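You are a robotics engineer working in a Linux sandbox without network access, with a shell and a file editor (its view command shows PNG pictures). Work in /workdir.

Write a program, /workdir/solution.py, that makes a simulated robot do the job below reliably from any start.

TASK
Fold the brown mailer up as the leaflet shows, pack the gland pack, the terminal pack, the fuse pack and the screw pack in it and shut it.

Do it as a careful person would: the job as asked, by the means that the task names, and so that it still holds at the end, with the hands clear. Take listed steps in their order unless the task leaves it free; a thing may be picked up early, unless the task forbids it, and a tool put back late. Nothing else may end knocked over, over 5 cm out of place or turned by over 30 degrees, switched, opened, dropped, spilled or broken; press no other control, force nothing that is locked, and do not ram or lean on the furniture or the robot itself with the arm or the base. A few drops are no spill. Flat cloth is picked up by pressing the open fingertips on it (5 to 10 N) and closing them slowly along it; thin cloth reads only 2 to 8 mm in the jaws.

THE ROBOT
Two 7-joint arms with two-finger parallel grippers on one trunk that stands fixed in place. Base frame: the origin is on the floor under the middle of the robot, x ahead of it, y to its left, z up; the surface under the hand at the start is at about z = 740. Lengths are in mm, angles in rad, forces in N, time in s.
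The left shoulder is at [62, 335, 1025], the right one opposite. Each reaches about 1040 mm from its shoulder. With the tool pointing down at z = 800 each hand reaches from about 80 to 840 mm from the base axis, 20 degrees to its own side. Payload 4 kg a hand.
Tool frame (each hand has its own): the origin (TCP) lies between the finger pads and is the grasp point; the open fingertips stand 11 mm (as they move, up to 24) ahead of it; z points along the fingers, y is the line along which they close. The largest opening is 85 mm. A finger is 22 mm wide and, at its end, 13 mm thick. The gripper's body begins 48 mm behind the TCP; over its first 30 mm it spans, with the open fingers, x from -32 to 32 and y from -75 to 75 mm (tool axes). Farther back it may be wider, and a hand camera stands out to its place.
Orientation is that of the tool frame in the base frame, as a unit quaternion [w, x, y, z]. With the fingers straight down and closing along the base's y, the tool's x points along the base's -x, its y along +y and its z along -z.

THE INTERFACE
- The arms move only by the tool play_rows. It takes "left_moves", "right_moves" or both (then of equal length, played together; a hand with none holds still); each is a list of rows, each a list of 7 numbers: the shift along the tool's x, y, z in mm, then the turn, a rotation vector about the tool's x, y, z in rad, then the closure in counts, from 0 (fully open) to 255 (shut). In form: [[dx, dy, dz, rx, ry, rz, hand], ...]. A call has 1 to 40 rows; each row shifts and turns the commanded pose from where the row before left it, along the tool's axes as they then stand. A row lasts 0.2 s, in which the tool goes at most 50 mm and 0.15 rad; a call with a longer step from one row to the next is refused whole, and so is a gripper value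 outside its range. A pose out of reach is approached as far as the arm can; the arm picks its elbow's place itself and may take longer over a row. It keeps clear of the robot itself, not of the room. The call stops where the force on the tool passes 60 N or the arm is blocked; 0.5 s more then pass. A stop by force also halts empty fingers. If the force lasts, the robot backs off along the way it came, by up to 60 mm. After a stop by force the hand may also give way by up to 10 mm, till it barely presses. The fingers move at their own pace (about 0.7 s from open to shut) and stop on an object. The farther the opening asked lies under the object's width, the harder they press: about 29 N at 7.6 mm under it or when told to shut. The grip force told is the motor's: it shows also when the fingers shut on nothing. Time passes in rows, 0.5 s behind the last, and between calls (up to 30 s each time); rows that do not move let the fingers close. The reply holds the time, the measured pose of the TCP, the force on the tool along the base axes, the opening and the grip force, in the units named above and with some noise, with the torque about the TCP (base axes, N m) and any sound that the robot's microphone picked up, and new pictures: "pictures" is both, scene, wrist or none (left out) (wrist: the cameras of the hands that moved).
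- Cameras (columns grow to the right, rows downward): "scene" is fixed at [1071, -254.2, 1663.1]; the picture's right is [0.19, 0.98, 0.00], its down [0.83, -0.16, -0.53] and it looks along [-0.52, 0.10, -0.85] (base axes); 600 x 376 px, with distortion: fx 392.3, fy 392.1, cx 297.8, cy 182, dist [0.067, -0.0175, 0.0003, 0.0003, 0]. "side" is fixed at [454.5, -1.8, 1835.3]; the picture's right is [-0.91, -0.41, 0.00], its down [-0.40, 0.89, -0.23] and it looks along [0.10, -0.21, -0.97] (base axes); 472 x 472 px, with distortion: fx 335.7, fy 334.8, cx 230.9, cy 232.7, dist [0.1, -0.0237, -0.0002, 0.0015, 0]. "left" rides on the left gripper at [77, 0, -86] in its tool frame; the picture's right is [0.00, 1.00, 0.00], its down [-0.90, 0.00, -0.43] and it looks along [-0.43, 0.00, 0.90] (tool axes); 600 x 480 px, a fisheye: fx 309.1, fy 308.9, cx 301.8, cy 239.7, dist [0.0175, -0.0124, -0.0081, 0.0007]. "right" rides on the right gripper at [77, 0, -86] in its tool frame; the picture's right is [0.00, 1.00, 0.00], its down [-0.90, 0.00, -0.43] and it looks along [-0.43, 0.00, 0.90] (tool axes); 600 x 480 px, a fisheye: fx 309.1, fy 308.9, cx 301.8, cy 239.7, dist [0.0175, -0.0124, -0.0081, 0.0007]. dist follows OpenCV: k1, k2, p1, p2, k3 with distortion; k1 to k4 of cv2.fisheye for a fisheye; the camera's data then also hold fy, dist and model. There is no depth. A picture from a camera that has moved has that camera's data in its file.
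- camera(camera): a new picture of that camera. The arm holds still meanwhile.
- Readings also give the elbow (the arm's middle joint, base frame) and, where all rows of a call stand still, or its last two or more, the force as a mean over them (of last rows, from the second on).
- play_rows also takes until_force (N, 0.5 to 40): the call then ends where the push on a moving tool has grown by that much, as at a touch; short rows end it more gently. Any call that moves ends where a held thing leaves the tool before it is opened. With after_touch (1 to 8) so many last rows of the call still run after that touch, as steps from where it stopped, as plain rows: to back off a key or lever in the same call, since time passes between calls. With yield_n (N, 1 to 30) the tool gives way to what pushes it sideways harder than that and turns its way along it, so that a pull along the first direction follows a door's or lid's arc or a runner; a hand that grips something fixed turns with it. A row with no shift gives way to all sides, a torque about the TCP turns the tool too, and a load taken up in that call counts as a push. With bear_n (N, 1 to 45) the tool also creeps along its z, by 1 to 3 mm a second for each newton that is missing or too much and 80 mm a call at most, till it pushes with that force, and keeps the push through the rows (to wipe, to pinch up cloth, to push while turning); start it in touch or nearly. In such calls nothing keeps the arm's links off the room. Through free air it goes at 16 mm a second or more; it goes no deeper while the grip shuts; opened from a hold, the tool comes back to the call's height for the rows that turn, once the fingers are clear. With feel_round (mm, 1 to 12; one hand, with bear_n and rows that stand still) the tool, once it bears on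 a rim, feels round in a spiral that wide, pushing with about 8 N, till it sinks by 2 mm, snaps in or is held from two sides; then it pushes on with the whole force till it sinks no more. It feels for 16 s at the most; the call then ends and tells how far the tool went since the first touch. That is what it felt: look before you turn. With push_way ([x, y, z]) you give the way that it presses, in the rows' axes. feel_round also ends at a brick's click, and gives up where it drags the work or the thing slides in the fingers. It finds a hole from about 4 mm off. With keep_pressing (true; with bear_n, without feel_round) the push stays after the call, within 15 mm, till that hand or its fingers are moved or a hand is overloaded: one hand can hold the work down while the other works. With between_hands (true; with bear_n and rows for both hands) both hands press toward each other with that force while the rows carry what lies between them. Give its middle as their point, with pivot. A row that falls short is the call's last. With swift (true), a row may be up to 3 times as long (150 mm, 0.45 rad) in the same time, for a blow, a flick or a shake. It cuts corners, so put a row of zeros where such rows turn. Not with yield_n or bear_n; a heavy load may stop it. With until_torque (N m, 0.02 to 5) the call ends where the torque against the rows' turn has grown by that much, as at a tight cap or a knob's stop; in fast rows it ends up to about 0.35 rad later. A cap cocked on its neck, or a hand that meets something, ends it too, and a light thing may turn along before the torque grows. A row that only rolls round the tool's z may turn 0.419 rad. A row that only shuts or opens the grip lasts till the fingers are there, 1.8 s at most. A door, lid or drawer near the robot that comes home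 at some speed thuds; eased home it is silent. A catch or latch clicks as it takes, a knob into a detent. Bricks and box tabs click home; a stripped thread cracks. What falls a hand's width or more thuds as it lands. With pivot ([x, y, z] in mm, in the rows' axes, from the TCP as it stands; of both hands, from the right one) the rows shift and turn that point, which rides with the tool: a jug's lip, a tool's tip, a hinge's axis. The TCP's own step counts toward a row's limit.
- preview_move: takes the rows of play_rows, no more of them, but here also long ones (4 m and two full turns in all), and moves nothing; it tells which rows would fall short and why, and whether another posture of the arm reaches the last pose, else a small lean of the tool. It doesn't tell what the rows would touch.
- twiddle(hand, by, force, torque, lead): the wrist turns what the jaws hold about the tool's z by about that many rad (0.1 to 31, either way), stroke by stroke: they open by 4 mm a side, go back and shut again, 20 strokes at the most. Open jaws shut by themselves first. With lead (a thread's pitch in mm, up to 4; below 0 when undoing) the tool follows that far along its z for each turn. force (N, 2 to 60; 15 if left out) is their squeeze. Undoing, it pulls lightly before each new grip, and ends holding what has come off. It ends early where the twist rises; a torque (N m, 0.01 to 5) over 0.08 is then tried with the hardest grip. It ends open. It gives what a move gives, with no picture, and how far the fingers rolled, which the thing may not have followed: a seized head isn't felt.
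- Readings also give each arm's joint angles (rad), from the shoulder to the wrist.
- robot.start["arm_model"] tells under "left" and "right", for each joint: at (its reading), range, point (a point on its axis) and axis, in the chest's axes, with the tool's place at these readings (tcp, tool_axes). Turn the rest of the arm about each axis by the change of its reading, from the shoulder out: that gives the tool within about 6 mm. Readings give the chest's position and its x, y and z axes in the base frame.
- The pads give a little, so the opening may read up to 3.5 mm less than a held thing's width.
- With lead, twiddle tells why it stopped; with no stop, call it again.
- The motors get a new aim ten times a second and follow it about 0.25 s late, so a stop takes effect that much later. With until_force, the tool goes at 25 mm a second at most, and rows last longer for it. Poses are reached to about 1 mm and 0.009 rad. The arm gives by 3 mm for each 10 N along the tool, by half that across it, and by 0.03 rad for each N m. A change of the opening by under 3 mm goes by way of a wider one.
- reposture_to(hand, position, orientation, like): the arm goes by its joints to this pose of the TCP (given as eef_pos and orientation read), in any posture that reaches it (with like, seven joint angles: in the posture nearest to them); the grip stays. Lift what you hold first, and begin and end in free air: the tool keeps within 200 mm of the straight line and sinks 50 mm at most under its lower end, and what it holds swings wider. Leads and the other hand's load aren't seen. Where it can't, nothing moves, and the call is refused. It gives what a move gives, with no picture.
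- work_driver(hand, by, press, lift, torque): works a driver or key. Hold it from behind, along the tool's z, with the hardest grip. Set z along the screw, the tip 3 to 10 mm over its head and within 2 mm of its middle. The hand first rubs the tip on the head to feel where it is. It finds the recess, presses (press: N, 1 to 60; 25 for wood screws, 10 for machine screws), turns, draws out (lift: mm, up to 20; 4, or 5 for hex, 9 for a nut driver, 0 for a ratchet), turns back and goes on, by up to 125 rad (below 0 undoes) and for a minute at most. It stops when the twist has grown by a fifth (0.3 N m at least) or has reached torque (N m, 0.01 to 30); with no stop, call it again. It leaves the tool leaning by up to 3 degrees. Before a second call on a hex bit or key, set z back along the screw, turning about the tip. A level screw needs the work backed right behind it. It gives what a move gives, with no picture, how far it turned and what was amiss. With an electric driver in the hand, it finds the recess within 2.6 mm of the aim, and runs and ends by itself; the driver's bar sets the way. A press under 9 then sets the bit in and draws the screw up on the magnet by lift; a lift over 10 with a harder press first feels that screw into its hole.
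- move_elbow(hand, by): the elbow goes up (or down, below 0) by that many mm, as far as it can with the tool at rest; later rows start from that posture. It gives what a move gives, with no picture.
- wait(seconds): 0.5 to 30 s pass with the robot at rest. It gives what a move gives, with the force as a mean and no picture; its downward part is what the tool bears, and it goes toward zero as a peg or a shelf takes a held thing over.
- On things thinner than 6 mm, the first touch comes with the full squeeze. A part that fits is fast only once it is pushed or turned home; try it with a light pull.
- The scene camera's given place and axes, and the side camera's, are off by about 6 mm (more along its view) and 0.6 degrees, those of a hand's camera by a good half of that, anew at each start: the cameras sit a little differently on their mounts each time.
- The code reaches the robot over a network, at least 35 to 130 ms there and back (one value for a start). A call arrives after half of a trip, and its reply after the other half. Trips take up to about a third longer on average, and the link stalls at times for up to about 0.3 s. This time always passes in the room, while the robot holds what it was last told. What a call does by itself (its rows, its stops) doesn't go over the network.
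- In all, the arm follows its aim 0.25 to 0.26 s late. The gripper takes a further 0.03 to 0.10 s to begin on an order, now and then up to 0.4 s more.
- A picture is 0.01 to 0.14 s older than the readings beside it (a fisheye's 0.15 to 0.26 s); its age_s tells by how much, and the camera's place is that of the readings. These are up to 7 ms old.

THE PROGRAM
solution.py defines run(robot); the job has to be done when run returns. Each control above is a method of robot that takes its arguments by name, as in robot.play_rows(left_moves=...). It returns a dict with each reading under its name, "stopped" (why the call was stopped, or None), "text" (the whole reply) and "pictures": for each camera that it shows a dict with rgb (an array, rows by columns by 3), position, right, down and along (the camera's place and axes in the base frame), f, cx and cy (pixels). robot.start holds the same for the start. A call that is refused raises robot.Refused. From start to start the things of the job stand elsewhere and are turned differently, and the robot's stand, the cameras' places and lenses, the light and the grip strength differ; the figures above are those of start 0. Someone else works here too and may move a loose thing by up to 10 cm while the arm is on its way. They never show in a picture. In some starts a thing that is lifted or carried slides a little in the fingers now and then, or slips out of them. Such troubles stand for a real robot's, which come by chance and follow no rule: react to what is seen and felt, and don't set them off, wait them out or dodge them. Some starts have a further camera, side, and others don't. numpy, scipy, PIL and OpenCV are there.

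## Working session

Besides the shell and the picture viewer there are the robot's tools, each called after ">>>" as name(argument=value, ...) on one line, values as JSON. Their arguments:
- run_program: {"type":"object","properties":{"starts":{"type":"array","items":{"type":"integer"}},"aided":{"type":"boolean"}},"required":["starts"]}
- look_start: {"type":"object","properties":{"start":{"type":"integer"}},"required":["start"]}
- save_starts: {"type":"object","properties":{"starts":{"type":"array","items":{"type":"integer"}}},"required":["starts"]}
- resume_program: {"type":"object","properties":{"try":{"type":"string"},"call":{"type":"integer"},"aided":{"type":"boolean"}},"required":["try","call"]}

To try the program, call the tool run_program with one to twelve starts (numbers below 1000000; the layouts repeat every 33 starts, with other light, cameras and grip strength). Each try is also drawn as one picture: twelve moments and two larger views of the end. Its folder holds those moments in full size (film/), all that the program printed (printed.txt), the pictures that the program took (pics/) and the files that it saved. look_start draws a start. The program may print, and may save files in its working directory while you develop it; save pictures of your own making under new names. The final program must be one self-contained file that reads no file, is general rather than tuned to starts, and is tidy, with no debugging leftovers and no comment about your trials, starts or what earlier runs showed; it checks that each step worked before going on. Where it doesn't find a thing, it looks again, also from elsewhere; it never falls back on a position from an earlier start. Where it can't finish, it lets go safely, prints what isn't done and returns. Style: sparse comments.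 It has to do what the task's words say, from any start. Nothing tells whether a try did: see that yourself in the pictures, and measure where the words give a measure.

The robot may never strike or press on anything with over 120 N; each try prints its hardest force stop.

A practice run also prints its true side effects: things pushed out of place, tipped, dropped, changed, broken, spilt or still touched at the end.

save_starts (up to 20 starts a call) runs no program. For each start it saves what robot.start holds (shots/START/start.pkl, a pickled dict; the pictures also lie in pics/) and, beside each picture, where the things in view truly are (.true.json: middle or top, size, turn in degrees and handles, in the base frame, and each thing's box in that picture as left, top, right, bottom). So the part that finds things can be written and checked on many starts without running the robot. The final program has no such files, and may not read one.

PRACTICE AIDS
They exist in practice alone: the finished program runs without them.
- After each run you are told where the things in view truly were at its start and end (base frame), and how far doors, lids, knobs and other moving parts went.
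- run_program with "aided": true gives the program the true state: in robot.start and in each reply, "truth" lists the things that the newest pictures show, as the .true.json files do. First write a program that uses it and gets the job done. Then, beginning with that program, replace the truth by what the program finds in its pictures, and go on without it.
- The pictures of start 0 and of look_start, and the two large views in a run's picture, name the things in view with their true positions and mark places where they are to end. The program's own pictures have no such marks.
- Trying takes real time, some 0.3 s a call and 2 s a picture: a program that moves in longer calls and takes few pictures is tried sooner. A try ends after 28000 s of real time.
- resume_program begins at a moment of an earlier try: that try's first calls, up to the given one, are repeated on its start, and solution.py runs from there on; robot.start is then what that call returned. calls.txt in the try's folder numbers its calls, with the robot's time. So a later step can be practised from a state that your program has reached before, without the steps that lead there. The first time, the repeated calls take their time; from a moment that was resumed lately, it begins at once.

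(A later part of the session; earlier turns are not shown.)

```bash
cd /workdir && cat src/a_core.py src/b_see.py
```

```text
import re

import cv2
import numpy as np
from scipy.spatial import cKDTree
from scipy.spatial.distance import cdist
from scipy.spatial.transform import Rotation

HANDS, SIDES = ("left", "right"), (1, -1)
TABLE = 740.0
OPEN, SHUT = 0, 255


class Trouble(Exception):
    pass


def cs(deg):
    return np.cos(np.radians(deg)), np.sin(np.radians(deg))


def wrap(deg, period=360):
    return (deg + period / 2) % period - period / 2


def rot(axis, deg):
    return Rotation.from_rotvec(np.array(axis, float) * np.radians(deg)).as_matrix()


def rz(deg):
    return rot([0, 0, 1], deg)


def tool(az, lean=0, toward=0):
    """Fingers down with the camera at azimuth az, then the body leaned toward an azimuth."""
    c, s = cs(toward)
    return rot([-s, c, 0], lean) @ rz(az) @ np.diag([1.0, -1, -1])


class Arms:
    """Moves the hands through poses in the base frame and keeps track of what they were told."""

    def __init__(self, robot):
        self.robot, self.last = robot, robot.start
        self.model = robot.start.get("arm_model")
        self.aim = {h: self.pose(h) for h in HANDS}
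        self.grip = {h: OPEN for h in HANDS}

    def pose(self, hand):
        w, x, y, z = self.last[hand + "_orientation"]
        return np.array(self.last[hand + "_eef_pos"], float), Rotation.from_quat([x, y, z, w]).as_matrix()

    def force(self, hand):
        return np.array(self.last.get(hand + "_mean force", self.last[hand + "_contact_force"]), float)

    def opening(self, hand):
        return self.last[hand + "_opening"]

    def move(self, paths, step=45, turn=0.145, hold=0, carrying=False, **options):
        """paths: for each hand a list of (position, rotation[, grip]); the hands keep in step."""
        now = {h: (*self.aim[h], self.grip[h]) for h in paths}
        plan = []
        for i in range(max(map(len, paths.values()))):
            legs, count = {}, 1
            for h, path in paths.items():
                p, R, *grip = path[min(i, len(path) - 1)]
                shift, spin = p - now[h][0], Rotation.from_matrix(now[h][1].T @ R).as_rotvec()
                legs[h] = shift, spin, int(grip[0]) if grip else now[h][2]
                count = max(count, np.linalg.norm(shift) / step, np.linalg.norm(spin) / turn)
            count = int(np.ceil(count))
            for _ in range(count):
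                now = {h: (now[h][0] + shift / count, now[h][1] @ Rotation.from_rotvec(spin / count).as_matrix(), grip)
                       for h, (shift, spin, grip) in legs.items()}
                plan.append(now)
        plan += [now] * hold
        while plan:
            part, plan = plan[:40], plan[40:]
            self.last = self.robot.play_rows(**{h + "_moves": self.rows(h, part) for h in paths}, **options)
            stopped, meant = self.last["stopped"], dict(self.aim)
            done = min(len(part), int(re.search(r"row (\d+)|$", stopped).group(1) or 1)) if stopped else len(part)
            for h, (p, R, grip) in part[done - 1].items():
                self.aim[h], self.grip[h] = (p, R), grip
            if stopped:
                self.aim = {h: self.pose(h) for h in HANDS}
                if carrying or "left the tool" not in stopped:
                    raise Trouble(stopped)
                rest = part[done - 1:] + plan
                return self.move({h: [row[h] for row in rest] if h in paths else [meant[h]] for h in HANDS}, 49, 0.149, **options)
            for h in paths:
                (p, R), (want_p, want_R), load = self.pose(h), self.aim[h], np.linalg.norm(self.force(h))
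                miss, twist = np.linalg.norm(p - want_p), np.degrees(Rotation.from_matrix(R.T @ want_R).magnitude())
                if miss > 15 + 0.9 * load or twist > 4 + 0.3 * load:
                    self.aim.update({h: self.pose(h) for h in paths})
                    raise Trouble(f"the {h} hand fell short by {miss:.0f} mm and {twist:.0f} degrees")
                if load < 1.5 and not plan:
                    self.aim[h] = p, R

    def rows(self, hand, plan):
        rows, (p, R) = [], self.aim[hand]
        for next_p, next_R, grip in (row[hand] for row in plan):
            rows.append([*map(float, R.T @ (next_p - p)), *map(float, Rotation.from_matrix(R.T @ next_R).as_rotvec()), grip])
            p, R = next_p, next_R
        return rows

    def go(self, hand, *path, **options):
        self.move({hand: list(path)}, **options)

    def wait(self, seconds):
        self.last = self.robot.wait(seconds=seconds)

    def raise_elbows(self):
        for h in HANDS:
            self.last = self.robot.move_elbow(hand=h, by=200)

    def give(self, hand, force, R):
        """How far the hand yields to a force on it."""
        m = self.model[hand]
        frame, origin, points, axes = np.eye(3), np.zeros(3), [], []
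        turns = np.array(self.last[hand + "_joint angles"]) - m["at"]
        for point, axis, q in zip(np.array(m["point"]), np.array(m["axis"]), turns):
            points.append(frame @ point + origin)
            axes.append(frame @ axis)
            step = Rotation.from_rotvec(axis * q).as_matrix()
            origin, frame = origin + frame @ (point - step @ point), frame @ step
        J = np.cross(axes, frame @ m["tcp"] + origin - points)
        soft = np.array([0.67] * 4 + [2.85] * 3) * 1e-6
        return J.T @ (soft * (J @ force)) + 0.14 * force + 0.24 * R[:, 2] * (R[:, 2] @ force)


def mailer_panels():
    """name: (parent, a point of the hinge, the way from the hinge into the panel, outline), as cut from the flat sheet."""
    def mirrored(half):
        return half + [(-u, v) for u, v in half[::-1]]

    panels = {"base": (None, (0, 0), (0, 1), mirrored([(103.2, -64), (103.2, 64)])),
              "front": ("base", (0, -64), (0, -1), mirrored([(3, -116.5), (9, -120.5), (11, -127), (100, -127), (100, -64)])),
              "back": ("base", (0, 64), (0, 1), mirrored([(100, 64), (100, 126.8)])),
              "lid": ("back", (0, 126.8), (0, 1), mirrored([(94, 126.8), (94, 251.5)])),
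              "tuck": ("lid", (0, 251.5), (0, 1), mirrored([(88, 251.5), (88, 288), (85.5, 298), (78.5, 305.5), (69, 308.5)]))}
    ear = [(100, 66.5), (159, 66.5), (159.4, 109), (133, 123), (100, 125)]
    for s in SIDES:
        for name, parent, hinge, outline in (
                ("front ear", "front", 100, [(u, -v) for u, v in ear]),
                ("back ear", "back", 100, ear),
                ("wing", "lid", 92, [(92, 130), (108, 134.5), (118.5, 141.5), (128.5, 153), (139.3, 169.3), (146.5, 185), (146.5, 226.8), (92, 245)]),
                ("outer", "base", 103.2, [(103.2, -65), (166.3, -65), (166.3, 65), (103.2, 65)]),
                ("top", ("outer", s), 166.3, [(166.3, -62), (173.2, -62), (173.2, 62), (166.3, 62)]),
                ("inner", ("top", s), 173.2, [(173.2, -61), (233.7, -58.5), (233.7, -45), (237, -43), (237, -25), (233.7, -23),
                                              (233.7, 23), (237, 25), (237, 43), (233.7, 45), (233.7, 58.5), (173.2, 61)])):
            panels[name, s] = parent, (s * hinge, 0), (s, 0), [(s * u, v) for u, v in outline]
    return panels


def along(outline, spacing):
    """Points along an outline, and its direction at each."""
    points, ways = [], []
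    for a, b in zip(np.array(outline, float), np.roll(outline, -1, 0)):
        count = int(np.ceil(np.linalg.norm(b - a) / spacing))
        points += [a + (b - a) * (i + 0.5) / count for i in range(count)]
        ways += [(b - a) / np.linalg.norm(b - a)] * count
    return np.c_[points, np.full(len(points), 1.5)], np.c_[ways, np.zeros(len(ways))]


def within(outline, spacing=9):
    """Points over a panel, clear of its rim."""
    shape = np.float32(outline)
    us, vs = (np.arange(low + 5, high, spacing) for low, high in zip(shape.min(0), shape.max(0)))
    return np.array([(u, v, 1.5) for u in us for v in vs if cv2.pointPolygonTest(shape, (float(u), float(v)), True) > 4.5]).reshape(-1, 3)


PANELS = mailer_panels()
PACKS = {"terminal pack": (68, 40, 20), "gland pack": (70, 44, 22), "fuse pack": (56, 36, 18), "screw pack": (50, 34, 18)}
CORNERS = np.array([(x, y, z) for x in (-0.5, 0.5) for y in (-0.5, 0.5) for z in (0, 1)])
HINGES = list(PANELS)[1:]
RIMS = {name: along(panel[3], 6) for name, panel in PANELS.items()}
FACES = {name: within(panel[3]) for name, panel in PANELS.items()}


def frames(place, folds):
    """For each panel, the turn and shift from the flat sheet to the base frame; place is (x, y, yaw)."""
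    found = {"base": (rz(place[2]), np.array([place[0], place[1], TABLE]))}
    for name in HINGES:
        parent, point, (du, dv), _ = PANELS[name]
        (R, p), turn, point = found[parent], rot([dv, -du, 0], folds.get(name, 0)), np.array([*point, 1.5])
        found[name] = R @ turn, p + R @ (point - turn @ point)
    return found


def spread(place, folds, points, names=PANELS):
    return np.vstack([points[name] @ R.T + p for name, (R, p) in frames(place, folds).items() if name in names])


class View:
    """A picture, with its colours told relative to the table's."""

    def __init__(self, camera, shot, eyes):
        self.camera, self.shot, self.eyes = camera, shot, eyes
        self.axes = np.array([shot["right"], shot["down"], shot["along"]])
        rgb = cv2.GaussianBlur(shot["rgb"].astype(np.float32), (0, 0), 0.7) + 4
        if camera not in eyes.table:
            seen = self.sample(rgb, plane(np.arange(420, 760, 8), np.arange(-550, 550, 8), 0)).reshape(-1, 3)
            seen = seen[seen.mean(1) > 55]
            warm = seen[:, 0] / seen[:, 2]
            eyes.table[camera] = np.median(seen[(warm > np.percentile(warm, 8)) & (warm < np.percentile(warm, 40))], 0)
        red, green, blue = cv2.split(np.log(rgb / eyes.table[camera]))
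        self.tan = np.exp(red) - np.exp(blue)
        self.warm, self.green, self.light = red - blue, green - (red + blue) / 2, (red + green + blue) / 3
        self.card = (self.warm > 0.38) & (self.warm < 0.85) & (abs(self.green - 0.02) < 0.1) & (self.light > -1.3) & (self.light < 0.35)
        self.bare = (abs(self.warm) < 0.09) & (abs(self.green) < 0.05) & (self.light > -0.55) & (self.light < 0.35)
        self.behind = (self.warm < 0.3) & (self.light > -0.7)

    def coloured(self, pack):
        warm, green, light = self.warm, self.green, self.light
        return {"terminal pack": (green > 0.07) & (warm < 0.3) & (light > -1.6),
                "gland pack": (warm + 2 * green < -0.17) & (warm < 0) & (light > -1.6),
                "fuse pack": ((warm > 0.85) | (warm / 2 - green > 0.34) | (warm > 0.25) & (light > 0.33)) & (warm > 0.25) & (light > -1),
                "screw pack": (abs(warm - 0.14) < 0.11) & (abs(green) < 0.05) & (light > 0.2)}[pack]

    def project(self, points, mount=None):
        mount = self.eyes.mounts[self.camera] if mount is None else mount
        shot, k = self.shot, self.shot["dist"]
        x, y, z = np.moveaxis(((points - shot["position"]) @ self.axes.T - mount[:3]) @ rot(mount[3:], 1), -1, 0)
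        if shot["model"] == "fisheye":
            r = np.hypot(x, y) + 1e-9
            angle = np.minimum(np.arctan2(r, z), 1.3)
            scale = angle * np.polyval([*k[::-1], 1], angle ** 2) / r
            a, b = x * scale, y * scale
        else:
            x, y = x / np.maximum(z, 1), y / np.maximum(z, 1)
            r2 = np.minimum(x * x + y * y, 2)
            scale = np.polyval([k[4], k[1], k[0], 1], r2)
            a, b = x * scale + 2 * k[2] * x * y + k[3] * (r2 + 2 * x * x), y * scale + k[2] * (r2 + 2 * y * y) + 2 * k[3] * x * y
        return np.stack([shot["f"] * a + shot["cx"], shot["fy"] * b + shot["cy"]], -1)

    def sample(self, image, points):
        return pixels(image, self.project(points))

    def edges(self, place, folds, reach):
        """Where the card ends in the picture, for the points of the model's silhouette.
        Gives each point's panel and place on the sheet, the picture's normal there and the edge's offset along it."""
        drawn, found = np.zeros(self.card.shape, np.uint8), []
        seen = {name: self.project(RIMS[name][0] @ R.T + p) for name, (R, p) in frames(place, folds).items()}
        for at in seen.values():
            cv2.fillPoly(drawn, [np.int32(at * 16)], 1, shift=4)
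        steps = np.arange(-reach - 3, reach + 4)
        for name, (R, p) in frames(place, folds).items():
            (points, ways), at = RIMS[name], seen[name]
            way = self.project((points + ways) @ R.T + p) - at
            size = np.linalg.norm(way, axis=1, keepdims=True)
            normal = way[:, ::-1] * (1, -1) / (size + 1e-9)
            one, other = (pixels(drawn, (at + k * normal)[:, None])[:, 0] for k in (2.5, -2.5))
            normal *= np.sign(other - one)[:, None]
            thick = np.sign(((self.project((points + (0, 0, 1)) @ R.T + p) - at) * normal).sum(1))
            points = points + np.outer(thick, (0, 0, 1.5))
            at = self.project(points @ R.T + p)
            line = at[:, None] + steps[:, None] * normal[:, None]
            tan, card, behind, model = (pixels(image, line) for image in (self.tan, self.card, self.behind, drawn))
            drop = (tan[:, 2:-4] - tan[:, 4:-2]) * (card[:, :-6] > 0.5) * (behind[:, 6:] > 0.5) / (1 + (steps[3:-3] / reach) ** 2)
            best, rows = drop.argmax(1), np.arange(len(at))
            across = np.stack([tan[rows, best + k] for k in range(7)], 1)
            level = np.clip((across[:, 1:-1] - across[:, -1:]) / np.maximum(across[:, :1] - across[:, -1:], 1e-3), 0, 1)
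            offset = steps[best + 3] + level.sum(1) - 2.5
            good = (abs(other - one) > 0.9) & (drop[rows, best] > 0.04) & (size[:, 0] > 0.15) & (model[:, reach + 6:].max(1) < 0.5)
            found.append((name, points[good], normal[good], ((at * normal).sum(1) + offset)[good]))
        return found


def pixels(image, at):
    at = np.float32(np.clip(at, -9, 9999))
    return cv2.remap(np.float32(image), at[..., 0], at[..., 1], cv2.INTER_LINEAR)


def plane(xs, ys, height):
    return np.stack([*np.meshgrid(xs, ys, indexing="ij"), np.full((len(xs), len(ys)), TABLE + height)], -1)


CELL = 5
XS, YS = np.arange(100, 1100, CELL), np.arange(-900, 900, CELL)
SPOTS = plane(XS, YS, 0)[..., :2].reshape(-1, 2)


class Room:
    """The table's near edge and ends, and where the leaflet's stand begins."""

    def __init__(self, views, blank):
        clear = np.uint8(sum(view.sample(view.bare, plane(XS, YS, 0)) for view in views) > 0.7)
        first = np.argmax(clear[:, abs(YS) < 500].mean(1) > 0.25)
        self.edge, self.ends = XS[first], YS[clear[first:first + 60].mean(0) > 0.4][[0, -1]]
        for name in PANELS:
            rim = (spread(blank, {}, {name: RIMS[name][0]}, [name])[:, :2] - (XS[0], YS[0])) / CELL
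            cv2.fillPoly(clear, [np.int32(rim[:, ::-1])], 1)
        taken = cv2.morphologyEx(1 - clear, cv2.MORPH_OPEN, np.ones((3, 3)))
        taken[:first + 50], taken[:, abs(YS) > 480] = 0, 0
        taken = np.pad(taken, 1)
        taken = (taken & cv2.dilate(cv2.erode(taken, np.ones((19, 19))), np.ones((37, 37))))[1:-1, 1:-1]
        taken[np.argmax(taken.any(1)) + 22:] = 0
        if taken.any():
            cv2.fillConvexPoly(taken, cv2.convexHull(cv2.findNonZero(taken)), 1)
        self.front = np.where(taken.any(0), XS[taken.argmax(0)], XS[-1])
        self.stand = self.front.min()

    def overlap(self, points):
        """How far each point lies beyond the stand's foot."""
        return points[:, 0] - np.interp(points[:, 1], YS, self.front)

    def open(self, margin):
        """Which of the spots lie on the table, that far from its edges and from the stand."""
        x, y = SPOTS.T
        return (x > self.edge + margin) & (y > self.ends[0] + margin) & (y < self.ends[1] - margin) & np.all(
            [self.overlap(SPOTS + (0, aside)) < -margin for aside in (-margin, 0, margin)], 0)


class Eyes:
    """Finds things in the pictures, and learns how each camera really sits on its mount."""

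    def __init__(self, robot):
        self.robot, self.table = robot, {}
        self.mounts = {camera: np.zeros(6) for camera in ("scene", "side", *HANDS)}
        self.first = [View(camera, shot, self) for camera, shot in robot.start["pictures"].items()]
        self.fixed = [view.camera for view in self.first if view.camera not in HANDS]

    def look(self, *cameras):
        return [View(camera, self.robot.camera(camera=camera)["pictures"][camera], self) for camera in cameras]

    def find_blank(self, views):
        """The place of the flat sheet, roughly, from a search over the whole table."""
        cell, half = 6, 55
        xs, ys = np.arange(-100, 1250, cell), np.arange(-900, 900, cell)
        votes = np.clip(sum(view.sample(np.float32(view.card) - view.bare, plane(xs, ys, 3)) for view in views), -2, 2)
        best = -np.inf, None
        for yaw in range(0, 360, 4):
            shape = np.zeros((2 * half + 1,) * 2, np.float32)
            for *_, outline in PANELS.values():
                cv2.fillPoly(shape, [np.int32((outline @ rz(yaw)[:2, :2].T / cell + half)[:, ::-1] * 16)], 1, shift=4)
            fit = cv2.matchTemplate(votes, 2 * shape - cv2.dilate(shape, np.ones((7, 7))), cv2.TM_CCORR)
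            i, j = np.unravel_index(fit.argmax(), fit.shape)
            best = max(best, (fit[i, j], (xs[i + half], ys[j + half], yaw)), key=lambda pair: pair[0])
        return np.array(best[1], float)

    def spot_pack(self, views, pack, allowed):
        """Where the views agree on a small patch of the pack's colour, and in about how many it shows."""
        radius = CELL * np.hypot(*np.mgrid[-12:13, -12:13])
        middle, ring = (np.float32(part) / part.sum() for part in (radius < 22, (radius > 48) & (radius < 60)))
        points, score = plane(XS, YS, PACKS[pack][2] - 3), 0
        for view in views:
            colour, bare, card = (view.sample(image, points) for image in (view.coloured(pack), view.bare, view.card))
            around = np.maximum(cv2.filter2D(bare + card - 2 * colour, -1, ring), 0)
            score = score + cv2.filter2D(colour, -1, middle) * around ** 2 - 0.5 * cv2.filter2D(bare * (1 - colour), -1, middle)
        score = score.ravel() * allowed
        return SPOTS[score.argmax()], score.max()

    def fit_pack(self, view, pack, near):
        """Fits the pack's outline to one close view. Gives its place and the share of its area that disagrees."""
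        middle = np.int32(view.project(np.array([*near, TABLE + 10])))
        window = np.s_[max(middle[1] - 110, 0):middle[1] + 110, max(middle[0] - 110, 0):middle[0] + 110]
        seen = np.float32(view.coloured(pack) | ~(view.bare | view.card))[window]

        def outline(place):
            corners = view.project(CORNERS * PACKS[pack] @ rz(place[2]).T + (*place[:2], TABLE)) - (window[1].start, window[0].start)
            hull = cv2.convexHull(np.int32(corners * 16))
            return cv2.fillConvexPoly(np.zeros(seen.shape, np.uint8), hull, 255, cv2.LINE_AA, 4) / 255

        def misfit(place):
            drawn = outline(place)
            rim = cv2.dilate(drawn, np.ones((9, 9))) - drawn
            return ((drawn * (1 - seen)).sum() + (rim * seen).sum()) / (drawn.sum() + 1)

        place = min((np.r_[near, yaw] for yaw in range(0, 180, 15)), key=misfit)
        for size in (6, 6, 3, 3, 1.5, 1.5, 0.7, 0.7, 0.3):
            for step in np.diag([size, size, 2 * size]):
                place = min((place, place + step, place - step), key=misfit)
        return place, misfit(place)

    def fit(self, views, place, folds, doubt, calibrate=False, reaches=(16, 10, 6, 4, 3)):
        """Fits the mailer to its edges in the views. doubt: for some hinges, how far off their folds may be.
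        Gives the place, the folds and how uncertain the place is left, in mm at the mailer's ends."""
        cameras = sorted({view.camera for view in views}) if calibrate else []
        start = np.r_[place, [folds.get(name, 0) for name in doubt], np.zeros(6 * len(cameras))]
        loose = np.r_[30, 30, 10, list(doubt.values()), [k * (1 if camera in HANDS else 2) for camera in cameras for k in (3, 3, 3, 0.3, 0.3, 0.3)]]

        def unpack(x):
            return x[:3], {**folds, **dict(zip(doubt, x[3:]))}, {**self.mounts, **dict(zip(cameras, x[3 + len(doubt):].reshape(-1, 6)))}

        def misses(x):
            place, folds, mounts = unpack(x)
            at = frames(place, folds)
            return np.concatenate([(view.project(np.vstack([points @ at[name][0].T + at[name][1] for name, points, *_ in edges]), mounts[view.camera])
                                    * np.vstack([edge[2] for edge in edges])).sum(1) - np.concatenate([edge[3] for edge in edges])
                                   for view, edges in zip(views, found)])

        x = start
        for reach in reaches:
            found = [view.edges(*unpack(x)[:2], reach if view.camera in HANDS else max(3, reach // 2)) for view in views]
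            miss = misses(x)
            slope = np.array([(misses(x + step) - miss) / 0.01 for step in 0.01 * np.eye(len(x))]).T
            step = np.zeros(len(x))
            for _ in range(6):
                weight = 0.25 / (1 + ((miss + slope @ step) / (reach / 4)) ** 2) ** 2
                normal = slope.T @ (weight[:, None] * slope) + np.diag(loose ** -2.0)
                step = -np.linalg.solve(normal, slope.T @ (weight * miss) + (x - start) / loose ** 2)
            x = x + step
            self.mounts = unpack(x)[2]
        self.debug = found, misses(x), np.sqrt(np.diag(np.linalg.inv(normal)))
        return *unpack(x)[:2], np.sqrt(np.diag(np.linalg.inv(normal))[:3] @ (1, 1, 3))
```

```bash
cd /workdir && cat src/c_fold.py
```

```text
HAND = {1: "left", -1: "right"}
FRONT, BACK, OUT, IN = -90, 90, 0, 180
TIP, OPEN_TIP = 24.0, 11.0
SWING = 40


def counts(width):
    return round(255 * (1 - width / 85))


def tip(width):
    return TIP - (TIP - OPEN_TIP) * (width / 85) ** 2.3


class Folder:
    """Works on the mailer in its own frame: u along its length, v toward the lid, z up from the table.
    Side +1 is the left hand's; places and azimuths are written for it and mirrored for side -1."""

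    def __init__(self, arms):
        self.arms = arms
        self.centre, self.yaw = np.array([510.0, 0, TABLE]), 90.0

    def pose(self, side, point, az=FRONT, lean=0, toward=OUT, of=(0, 0, TIP), push=None):
        """The pose that has the tool's point `of` at `point` while it pushes with a force."""
        Q, mirror = rz(self.yaw), np.array([side, 1.0, 1])
        if side < 0:
            az, toward = 180 - az, 180 - toward
        R = Q @ tool(az, lean, toward)
        p = self.centre + Q @ (mirror * point) - R @ (np.array([1.0, side, 1]) * of)
        if push is not None:
            p = p + self.arms.give(HAND[side], Q @ (mirror * push), R)
        return p, R

    def felt(self, side):
        return np.array([side, 1.0, 1]) * (rz(self.yaw).T @ self.arms.force(HAND[side]))

    def where(self, side, of=(0, 0, TIP)):
        p, R = self.arms.pose(HAND[side])
        return np.array([side, 1.0, 1]) * (rz(self.yaw).T @ (p + R @ (np.array([1.0, side, 1]) * of) - self.centre))

    def go(self, side, *path, **options):
        self.arms.move({HAND[side]: list(path)}, **options)

    def press(self, side, u, v, force, **how):
        self.go(side, self.pose(side, (u, v, 8), **how))
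        self.go(side, self.pose(side, (u, v, 3), push=(0, 0, -force), **how), step=8, hold=2)

    def unpress(self, side, u, v, height, **how):
        self.go(side, self.pose(side, (u, v, 5), **how), self.pose(side, (u, v, height), **how))

    def feel(self, side, point, way, force, **how):
        """Pushes on an edge expected at a point, and tells how much farther along the way it lies."""
        point, way, beyond = np.array(point, float), np.array(way, float), 0.0
        while beyond < 9:
            self.go(side, self.pose(side, point + beyond * way, push=force * way, **how), step=4, hold=1)
            if -self.felt(side) @ way > 0.55 * force:
                return (self.where(side, how["of"]) - point) @ way
            beyond += 0.35 * force
        raise Trouble("an edge of the mailer isn't where it was seen")

    def front_wall(self, top):
        s, toe, u = 1, (-11, 0, TIP), 28
        hold = dict(lean=28, of=(0, 6.3, TIP))

        def edge(a, u, drop, force=0, lean=0):
            c, n = cs(a)
            return self.pose(s, (u, -64 - 63.2 * c - 1.5 * n, 1.5 + 63.2 * n - 1.5 * c - drop), lean=lean, of=toe,
                             push=(0, force * c, force * (0.25 * c - n) * (a > 0)))

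        def face(a, u, lean):
            c, n = cs(a)
            return self.pose(s, (u, -64 - 48 * c - 1.5 * n, 1.5 + 48 * n - 1.5 * c), lean=lean, of=toe)

        self.arms.move({HAND[-s]: [self.pose(-s, (25, 32, 40), **hold) + (SHUT,)],
                        HAND[s]: [self.pose(s, (u, -135, 40), of=toe) + (SHUT,)]})
        self.press(-s, 25, 32, 35, **hold)
        self.go(s, self.pose(s, (u, -132, 6), of=toe), self.pose(s, (u, -131, -1), of=toe), step=20)
        self.go(s, edge(0, u, 1.5, 14), step=4); self.show("push")
        self.go(s, *[edge(a, u, 1.5, 14) for a in (3, 6, 9, 13, 17, 21, 25, 29)]); self.show("lift1")
        self.go(s, edge(27, u, 1.5, 2), self.pose(s, (u, -133, 24), of=toe), self.pose(s, (u, -131, 0), of=toe), step=20); self.show("rel")
        self.go(s, edge(0, u, 1.5, 12), step=4)
        self.go(s, *[edge(a, u, d, f) for a, d, f in ((9, 7, 12), (15, 7, 12), (21, 7, 12), (28, 7, 12), (35, 7, 12), (42, 7, 11), (48, 10, 7), (55, 12, 4))]); self.show("lift2")
        self.go(s, edge(62, 40, 12, 3), edge(70, 55, 12, 3), edge(80, 70, 12, 3), face(90, 75, 0), *[face(a, 75, min(12, (a - 90) / 3)) for a in range(100, top + 1, 10)], hold=2); self.show("top")
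        self.arms.wait(5)
        self.go(s, *[face(a, 75, 12) for a in range(top - 15, 60, -15)], self.pose(s, (75, -110, 90), lean=12, of=toe)); self.show("away")
        self.unpress(-s, 25, 32, 110, **hold)

    def hold_flap(self, side):
        how = dict(az=OUT, lean=20, of=(11, 0, OPEN_TIP))
        self.go(side, self.pose(side, (215, 0, 100), **how) + (OPEN,))
        self.press(side, 215, 0, 32, **how)

    def free_flap(self, side):
        self.unpress(side, 215, 0, 100, az=OUT, lean=20, of=(11, 0, OPEN_TIP))

    def back_wall(self, top):
        s, toe, u = 1, (11, 0, TIP), -40

        def edge(a, force):
            c, n = cs(a)
            return self.pose(s, (u, 64 + 243 * c + 1.5 * n, 243 * n - 18), of=toe, push=(0, -force * c, -force * n))

        def face(a, r=215):
            c, n = cs(a)
            return self.pose(s, (u, 64 + r * c + 1.5 * n, 1.5 + r * n - 1.5 * c), of=toe)

        self.hold_flap(-s)
        self.go(s, self.pose(s, (60, 0, 110), of=toe), self.pose(s, (u, 314, 60), of=toe))
        self.go(s, self.pose(s, (u, 314, -18), of=toe), step=25)
        self.go(s, edge(0, 6), step=4); self.show("push")
        self.go(s, *[edge(a, 6) for a in range(3, 16, 3)]); self.show("15")
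        self.go(s, *[edge(a, 6 if a < 35 else 3) for a in range(20, 46, 5)])
        self.go(s, *[edge(a, 0) for a in range(50, 81, 6)], face(90))
        self.go(s, *[face(a) for a in range(96, 133, 6)], face(134, 170), face(131, 110), face(127, 60), face(127, 48), *[face(a, 48) for a in range(135, top + 1, 5)], hold=2); self.show("top")
        self.arms.wait(15); self.show("dwell")
        self.go(s, face(140, 48), face(125, 48), face(124, 110), face(124, 215), *[face(a) for a in range(116, 89, -8)], edge(80, 0), edge(70, 0), self.pose(s, (210, 170, 215))); self.show("away")

    def at_ear(self, s, end, a, z=None, out=0):
        """The fingertip low on an ear's outer face, with the hand leaned away from it."""
        c, n = cs(a)
        az, tilt = FRONT, 26 * np.array([n, end * c])
        z = z or np.interp(a, (10, 40), (15, 24 if end < 0 else 16))
        if end > 0:
            az = np.interp(a, (0, 80), (OUT, FRONT))
            tilt = tilt * 0.65 + [np.interp(a, (-30, 20, 120), (48, 33, 0)), np.interp(a, (20, 70, 150), (0, -12, 0))]
        else:
            tilt[1] = min(tilt[1], 6)
        off = 1.5 + 10 * np.abs(cs(az + end * a)).sum()
        point = 100 + (45 + out) * c + off * n, end * (64.5 - (45 + out) * n + off * c), z
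        return self.pose(s, point, az=az, lean=np.hypot(*tilt), toward=np.degrees(np.arctan2(tilt[1], tilt[0])))

    def ears(self, s, top):
        def fold(end, first):
            self.go(s, *[self.at_ear(s, end, a) for a in range(first, top + 1, 10)])
            self.arms.wait(6); self.show("ear")
            self.go(s, self.at_ear(s, end, 145), self.at_ear(s, end, 130), self.at_ear(s, end, 125, out=35), self.at_ear(s, end, 125, 85, out=35))

        self.go(s, self.pose(s, (215, 130, 130), az=OUT, lean=35) + (SHUT,), self.pose(s, (170, 120, 40), az=OUT, lean=35))
        fold(1, -30); self.show("back ear")
        self.go(s, self.pose(s, (150, -40, 90), lean=15), self.at_ear(s, -1, -40, 80))
        fold(-1, -40); self.show("ears")

    def behind_wing(self, s, u, v, z=135):
        return self.pose(s, (u, v, z), az=OUT, lean=45) + (SHUT,)

    def prop_back(self, s):
        """Pushes the back wall upright by the lid's wing."""
        self.go(s, self.behind_wing(s, 190, 0, 120), self.behind_wing(s, 190, 128), self.behind_wing(s, 136, 128))
        self.go(s, self.behind_wing(s, 136, 66), step=12, hold=3); self.show("nudge")

    def free_back(self, s):
        self.go(s, self.behind_wing(s, 136, 100), self.behind_wing(s, 200, 100), step=20); self.show("nudged")

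    def on_front(self, s, z=32, force=0):
        """Astride the front wall, which then leans out by three degrees."""
        return self.pose(s, (42, -62.5 - 1.5 - 0.052 * z, z), az=OUT, lean=20.2, toward=-8.5, push=(0, 0, -force))

    def hold_front(self, s):
        self.go(s, self.on_front(s, 95) + (counts(45),))
        self.go(s, self.on_front(s), step=25)
        self.go(s, self.on_front(s) + (SHUT,), hold=4)
        self.go(s, self.on_front(s, force=12), step=3); self.show("pinch")

    def free_front(self, s):
        self.go(s, self.on_front(s))
        self.go(s, self.on_front(s) + (counts(35),), hold=2)
        self.go(s, self.on_front(s, 95))

    def astride(self, s, u, z, width, lean=0, v=0, force=0):
        """The inner fingertip at u, the outer one beyond the side wall."""
        return self.pose(s, (u, v, z), lean=lean, toward=FRONT, of=(0, width / 2, tip(width)), push=(0, 0, -force)) + (counts(width),)

    def tipped(self, s, deg):
        """The hand on the front wall, with the mailer tipped about the foot of this hand's side wall."""
        (p, R), Q = self.on_front(s), rz(self.yaw)
        turn, pivot = rot(s * Q[:, 1], deg), self.centre + s * 103.2 * Q[:, 0]
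        return pivot + turn @ (p - pivot), turn @ R

    def side_wall(self, s):
        gap = 54

        def under(a, back=0):
            """The fingers' side touches the flap's edge, 20 mm from their tip."""
            c, n = cs(a)
            az, width = np.interp(a, (54, 86), (OUT, FRONT)), np.interp(a, (78, 94), (0, gap))
            off = np.abs(cs(az)) @ (11, 11) + width / 2
            lean, overlap = np.interp(a, (14, 54), (45, 0)), np.interp(a, (54, 94), (20, 26))
            p, R = self.pose(s, (104.7 + 130 * c + off * cs(lean)[0] + back, 0, 130 * n - off * cs(lean)[1]), az=az, lean=lean, of=(0, 0, tip(width) - overlap))
            return p, R, counts(width)

        def over(b):
            c, n = cs(b)
            r = np.interp(b, (10, 90), (39, 36))
            return self.astride(s, 103.2 - r * n + 7 * c, 65 + r * c + 1.5 * n, gap)

        self.go(s, self.pose(s, (290, 0, 80), az=OUT, lean=45) + (SHUT,), under(14, 22))
        self.go(-s, self.tipped(-s, 4), self.tipped(-s, 8), turn=0.04); self.show("tipped")
        self.go(s, under(14), step=20)
        self.go(-s, self.tipped(-s, 4), self.on_front(-s), self.on_front(-s, force=12), turn=0.04); self.show("under")
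        self.go(s, *[under(a) for a in range(18, 55, 4)]); self.show("54")
        self.go(s, *[under(a) for a in range(58, 95, 4)]); self.show("94")
        self.go(s, *[over(b) for b in range(15, 46, 10)]); self.show("45")
        self.go(s, *[over(b) for b in range(60, 91, 15)]); self.show("90")

    def lock_side(self, s):
        self.go(s, *[self.astride(s, *at) for at in ((60, 60, 54), (64, 50, 50), (69, 40, 44), (71, 28, 39), (71, 18, 38), (71, 9, 38))], step=8); self.show("down")
        self.go(s, *[self.astride(s, *at) for at in ((77, 9, 30), (83, 10, 23), (88, 11, 17), (92, 12, 12), (94, 13, 8))], hold=2); self.show("closed %.1f" % self.arms.opening(HAND[s]))
        self.go(s, self.astride(s, 95.7, 13, 9)[:2] + (SHUT,), hold=2); self.show("shut %.1f" % self.arms.opening(HAND[s]))
        self.go(s, self.astride(s, 95.7, 12, 9, force=14)[:2] + (SHUT,), step=3, hold=1); self.show("push %.1f" % self.arms.opening(HAND[s]))
        self.go(s, self.astride(s, 89, 8, 22), hold=3); self.show("open")
        self.go(s, self.astride(s, 89, 85, 22))
        self.go(s, self.pose(s, (99, 0, 85)) + (SHUT,), self.pose(s, (99, 0, 71)), step=8)
        self.go(s, self.pose(s, (99, 0, 66), push=(0, 0, -32)), step=4, hold=2); self.show("pressed")
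        self.go(s, self.pose(s, (99, 0, 100))); self.show("off")

    def on_wing(self, s, fold, shut, back=0, shift=(0, 0, 0), upright=0):
        """Holds a wing by its upper edge, folded by an angle, with the lid swung forward by another."""
        turn = rot([1, 0, 0], shut) @ rz(-fold)
        R = rot([1, 0, 0], -upright) @ turn @ tool(OUT)
        p = np.array([92, 66, 64.3]) + turn @ (44, 0, 78) + shift - (TIP + back) * R[:, 2]
        Q, mirror = rz(self.yaw), np.diag([s, 1.0, 1])
        return self.centre + Q @ mirror @ p, Q @ mirror @ R @ np.diag([1.0, s, 1])

    def both(self, path, **options):
        self.arms.move({HAND[s]: path(s) for s in (1, -1)}, **options)

    def wings(self):
        self.both(lambda s: [self.on_wing(s, 0, 0, 70) + (counts(45),)])
        self.both(lambda s: [self.on_wing(s, 0, 0)], step=25)
        self.both(lambda s: [self.on_wing(s, 0, 0) + (SHUT,)], hold=4); self.show("grip")
        self.centre[0] = 470
        self.both(lambda s: [self.on_wing(s, 0, 0)], step=12); self.show("drawn")
        self.both(lambda s: [self.on_wing(s, a, 0) for a in range(7, 96, 8)], hold=1); self.show("folded")
        self.both(lambda s: [self.on_wing(s, 95, a) for a in np.linspace(0, SWING, 9)[1:]] + [self.on_wing(s, 88, SWING)]); self.show("swung")

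    def free_wing(self, s):
        self.go(s, self.on_wing(s, 88, SWING) + (counts(14),), hold=3); self.show("let go")
        self.go(s, self.on_wing(s, 88, SWING, shift=(0, -40, 6), upright=11), step=15)
        self.go(s, self.on_wing(s, 88, SWING, shift=(100, -40, 25), upright=25)); self.show("aside")

    def on_lid(self, s, shut, off=0):
        c, n = cs(shut)
        return self.pose(s, (55, 66 - 105 * n + (1.5 + off) * c, 64.3 + 105 * c + (1.5 + off) * n), lean=12, of=(11, 0, TIP)) + (SHUT,)

    def on_side(self, s, z=66, force=0):
        return self.pose(s, (99.5, 0, z), az=OUT, lean=25, of=(-11, 0, OPEN_TIP), push=(0, 0, -force)) + (OPEN,)

    def lower_lid(self, s):
        self.free_wing(s)
        self.go(s, self.pose(s, (190, 30, 185), lean=12) + (SHUT,), self.on_lid(s, SWING, 40), self.on_lid(s, SWING, 8))
        self.go(s, self.on_lid(s, SWING, -2), step=5, hold=1); self.show("on lid")
        self.free_wing(-s)
        self.go(-s, self.pose(-s, (190, 0, 110), az=OUT, lean=25) + (OPEN,), self.on_side(-s, 85), self.on_side(-s, 70))
        self.go(-s, self.on_side(-s, force=36), step=5, hold=1); self.show("held")
        self.go(s, *[self.on_lid(s, a) for a in range(SWING + 6, 90, 6)], hold=1); self.show("down")
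        self.go(s, *[self.on_lid(s, a) for a in range(82, 30, -8)], self.on_lid(s, 34, 30)); self.show("up")

    def at_tuck(self, s, v, z, push=None, lean=12):
        return self.pose(s, (-20, v, z), lean=lean, toward=FRONT, of=(-11, 0, TIP), push=push)

    def tuck(self, s):
        def face(shut, fold, force=0, r=45):
            (c, n), (c2, n2) = cs(shut), cs(shut + fold)
            off = np.interp(shut + fold, (45, 102), (11, 1.5))
            return self.at_tuck(s, 66 - 124.7 * n - r * n2 + off * c2, 64.3 + 124.7 * c + r * c2 + off * n2, (0, -force * c2, -force * n2))

        def edge(v, z, force=4.5, overlap=14, lean=12):
            return self.at_tuck(s, v - 1.5 + np.tan(np.radians(lean)) * overlap, z - overlap, (0, force, 0), lean)

        self.go(s, self.at_tuck(s, 0, 225), face(40, 0))
        self.go(s, *[face(a, 0) for a in range(45, 88, 7)]); self.show("down")
        self.go(s, *[face(87, a, 4) for a in (12, 24, 34, 42, 50)], step=8); self.show("50")
        self.go(s, face(87, 50, 3, 57), edge(-97, 29, 3, 6), edge(-97, 29), step=6); self.show("edge")
        self.go(s, edge(-90, 42), edge(-82, 62), edge(-77, 88), step=7); self.show("up")
        self.go(s, edge(-55, 88, lean=17), edge(-28, 86, 3.5, lean=22), step=7); self.show("over")
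        self.arms.wait(3); self.show("dwell")
        self.go(s, edge(-55, 87, 1, lean=18), edge(-75, 88, 0), edge(-100, 95, 0, lean=5), step=9); self.show("free")

    def tuck_in(self, s):
        def at(v, z, lean=25, force=0):
            return self.pose(s, (-20, v, z), az=OUT, lean=lean, toward=FRONT, of=(0, 25, tip(50)), push=(0, force, 0)) + (counts(50),)

        self.go(s, self.at_tuck(s, -100, 150, lean=0), self.at_tuck(s, -45, 180, lean=0), at(-66, 172, 0), at(-68, 145, 17))
        self.go(s, at(-62, 122), step=14); self.show("near")
        self.go(s, at(-43, 102, force=2), step=6); self.show("face")
        self.go(s, at(-47, 88, force=2), at(-51, 74, force=2), step=5); self.show("in")
        self.go(s, at(-54, 71, 8, 2), turn=0.06, hold=1); self.show("deep")
        self.go(s, at(-66, 72, 8), at(-66, 130, 0), step=12); self.show("off")

    def press_lid(self, s):
        def at(v, z, force=0):
            return self.pose(s, (-10, v, z), az=OUT, push=(0, 0, -force)) + (SHUT,)

        self.go(s, at(-40, 130), hold=2)
        self.go(s, at(-42, 92), at(-44, 70), step=9); self.show("near")
        self.go(s, at(-44, 66, 20), step=4, hold=2); self.show("pressed")
        self.go(s, at(-44, 70), at(-44, 130)); self.show("off")
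        self.go(-s, self.on_side(-s), self.on_side(-s, 110)); self.arms.wait(10); self.show("end")
```

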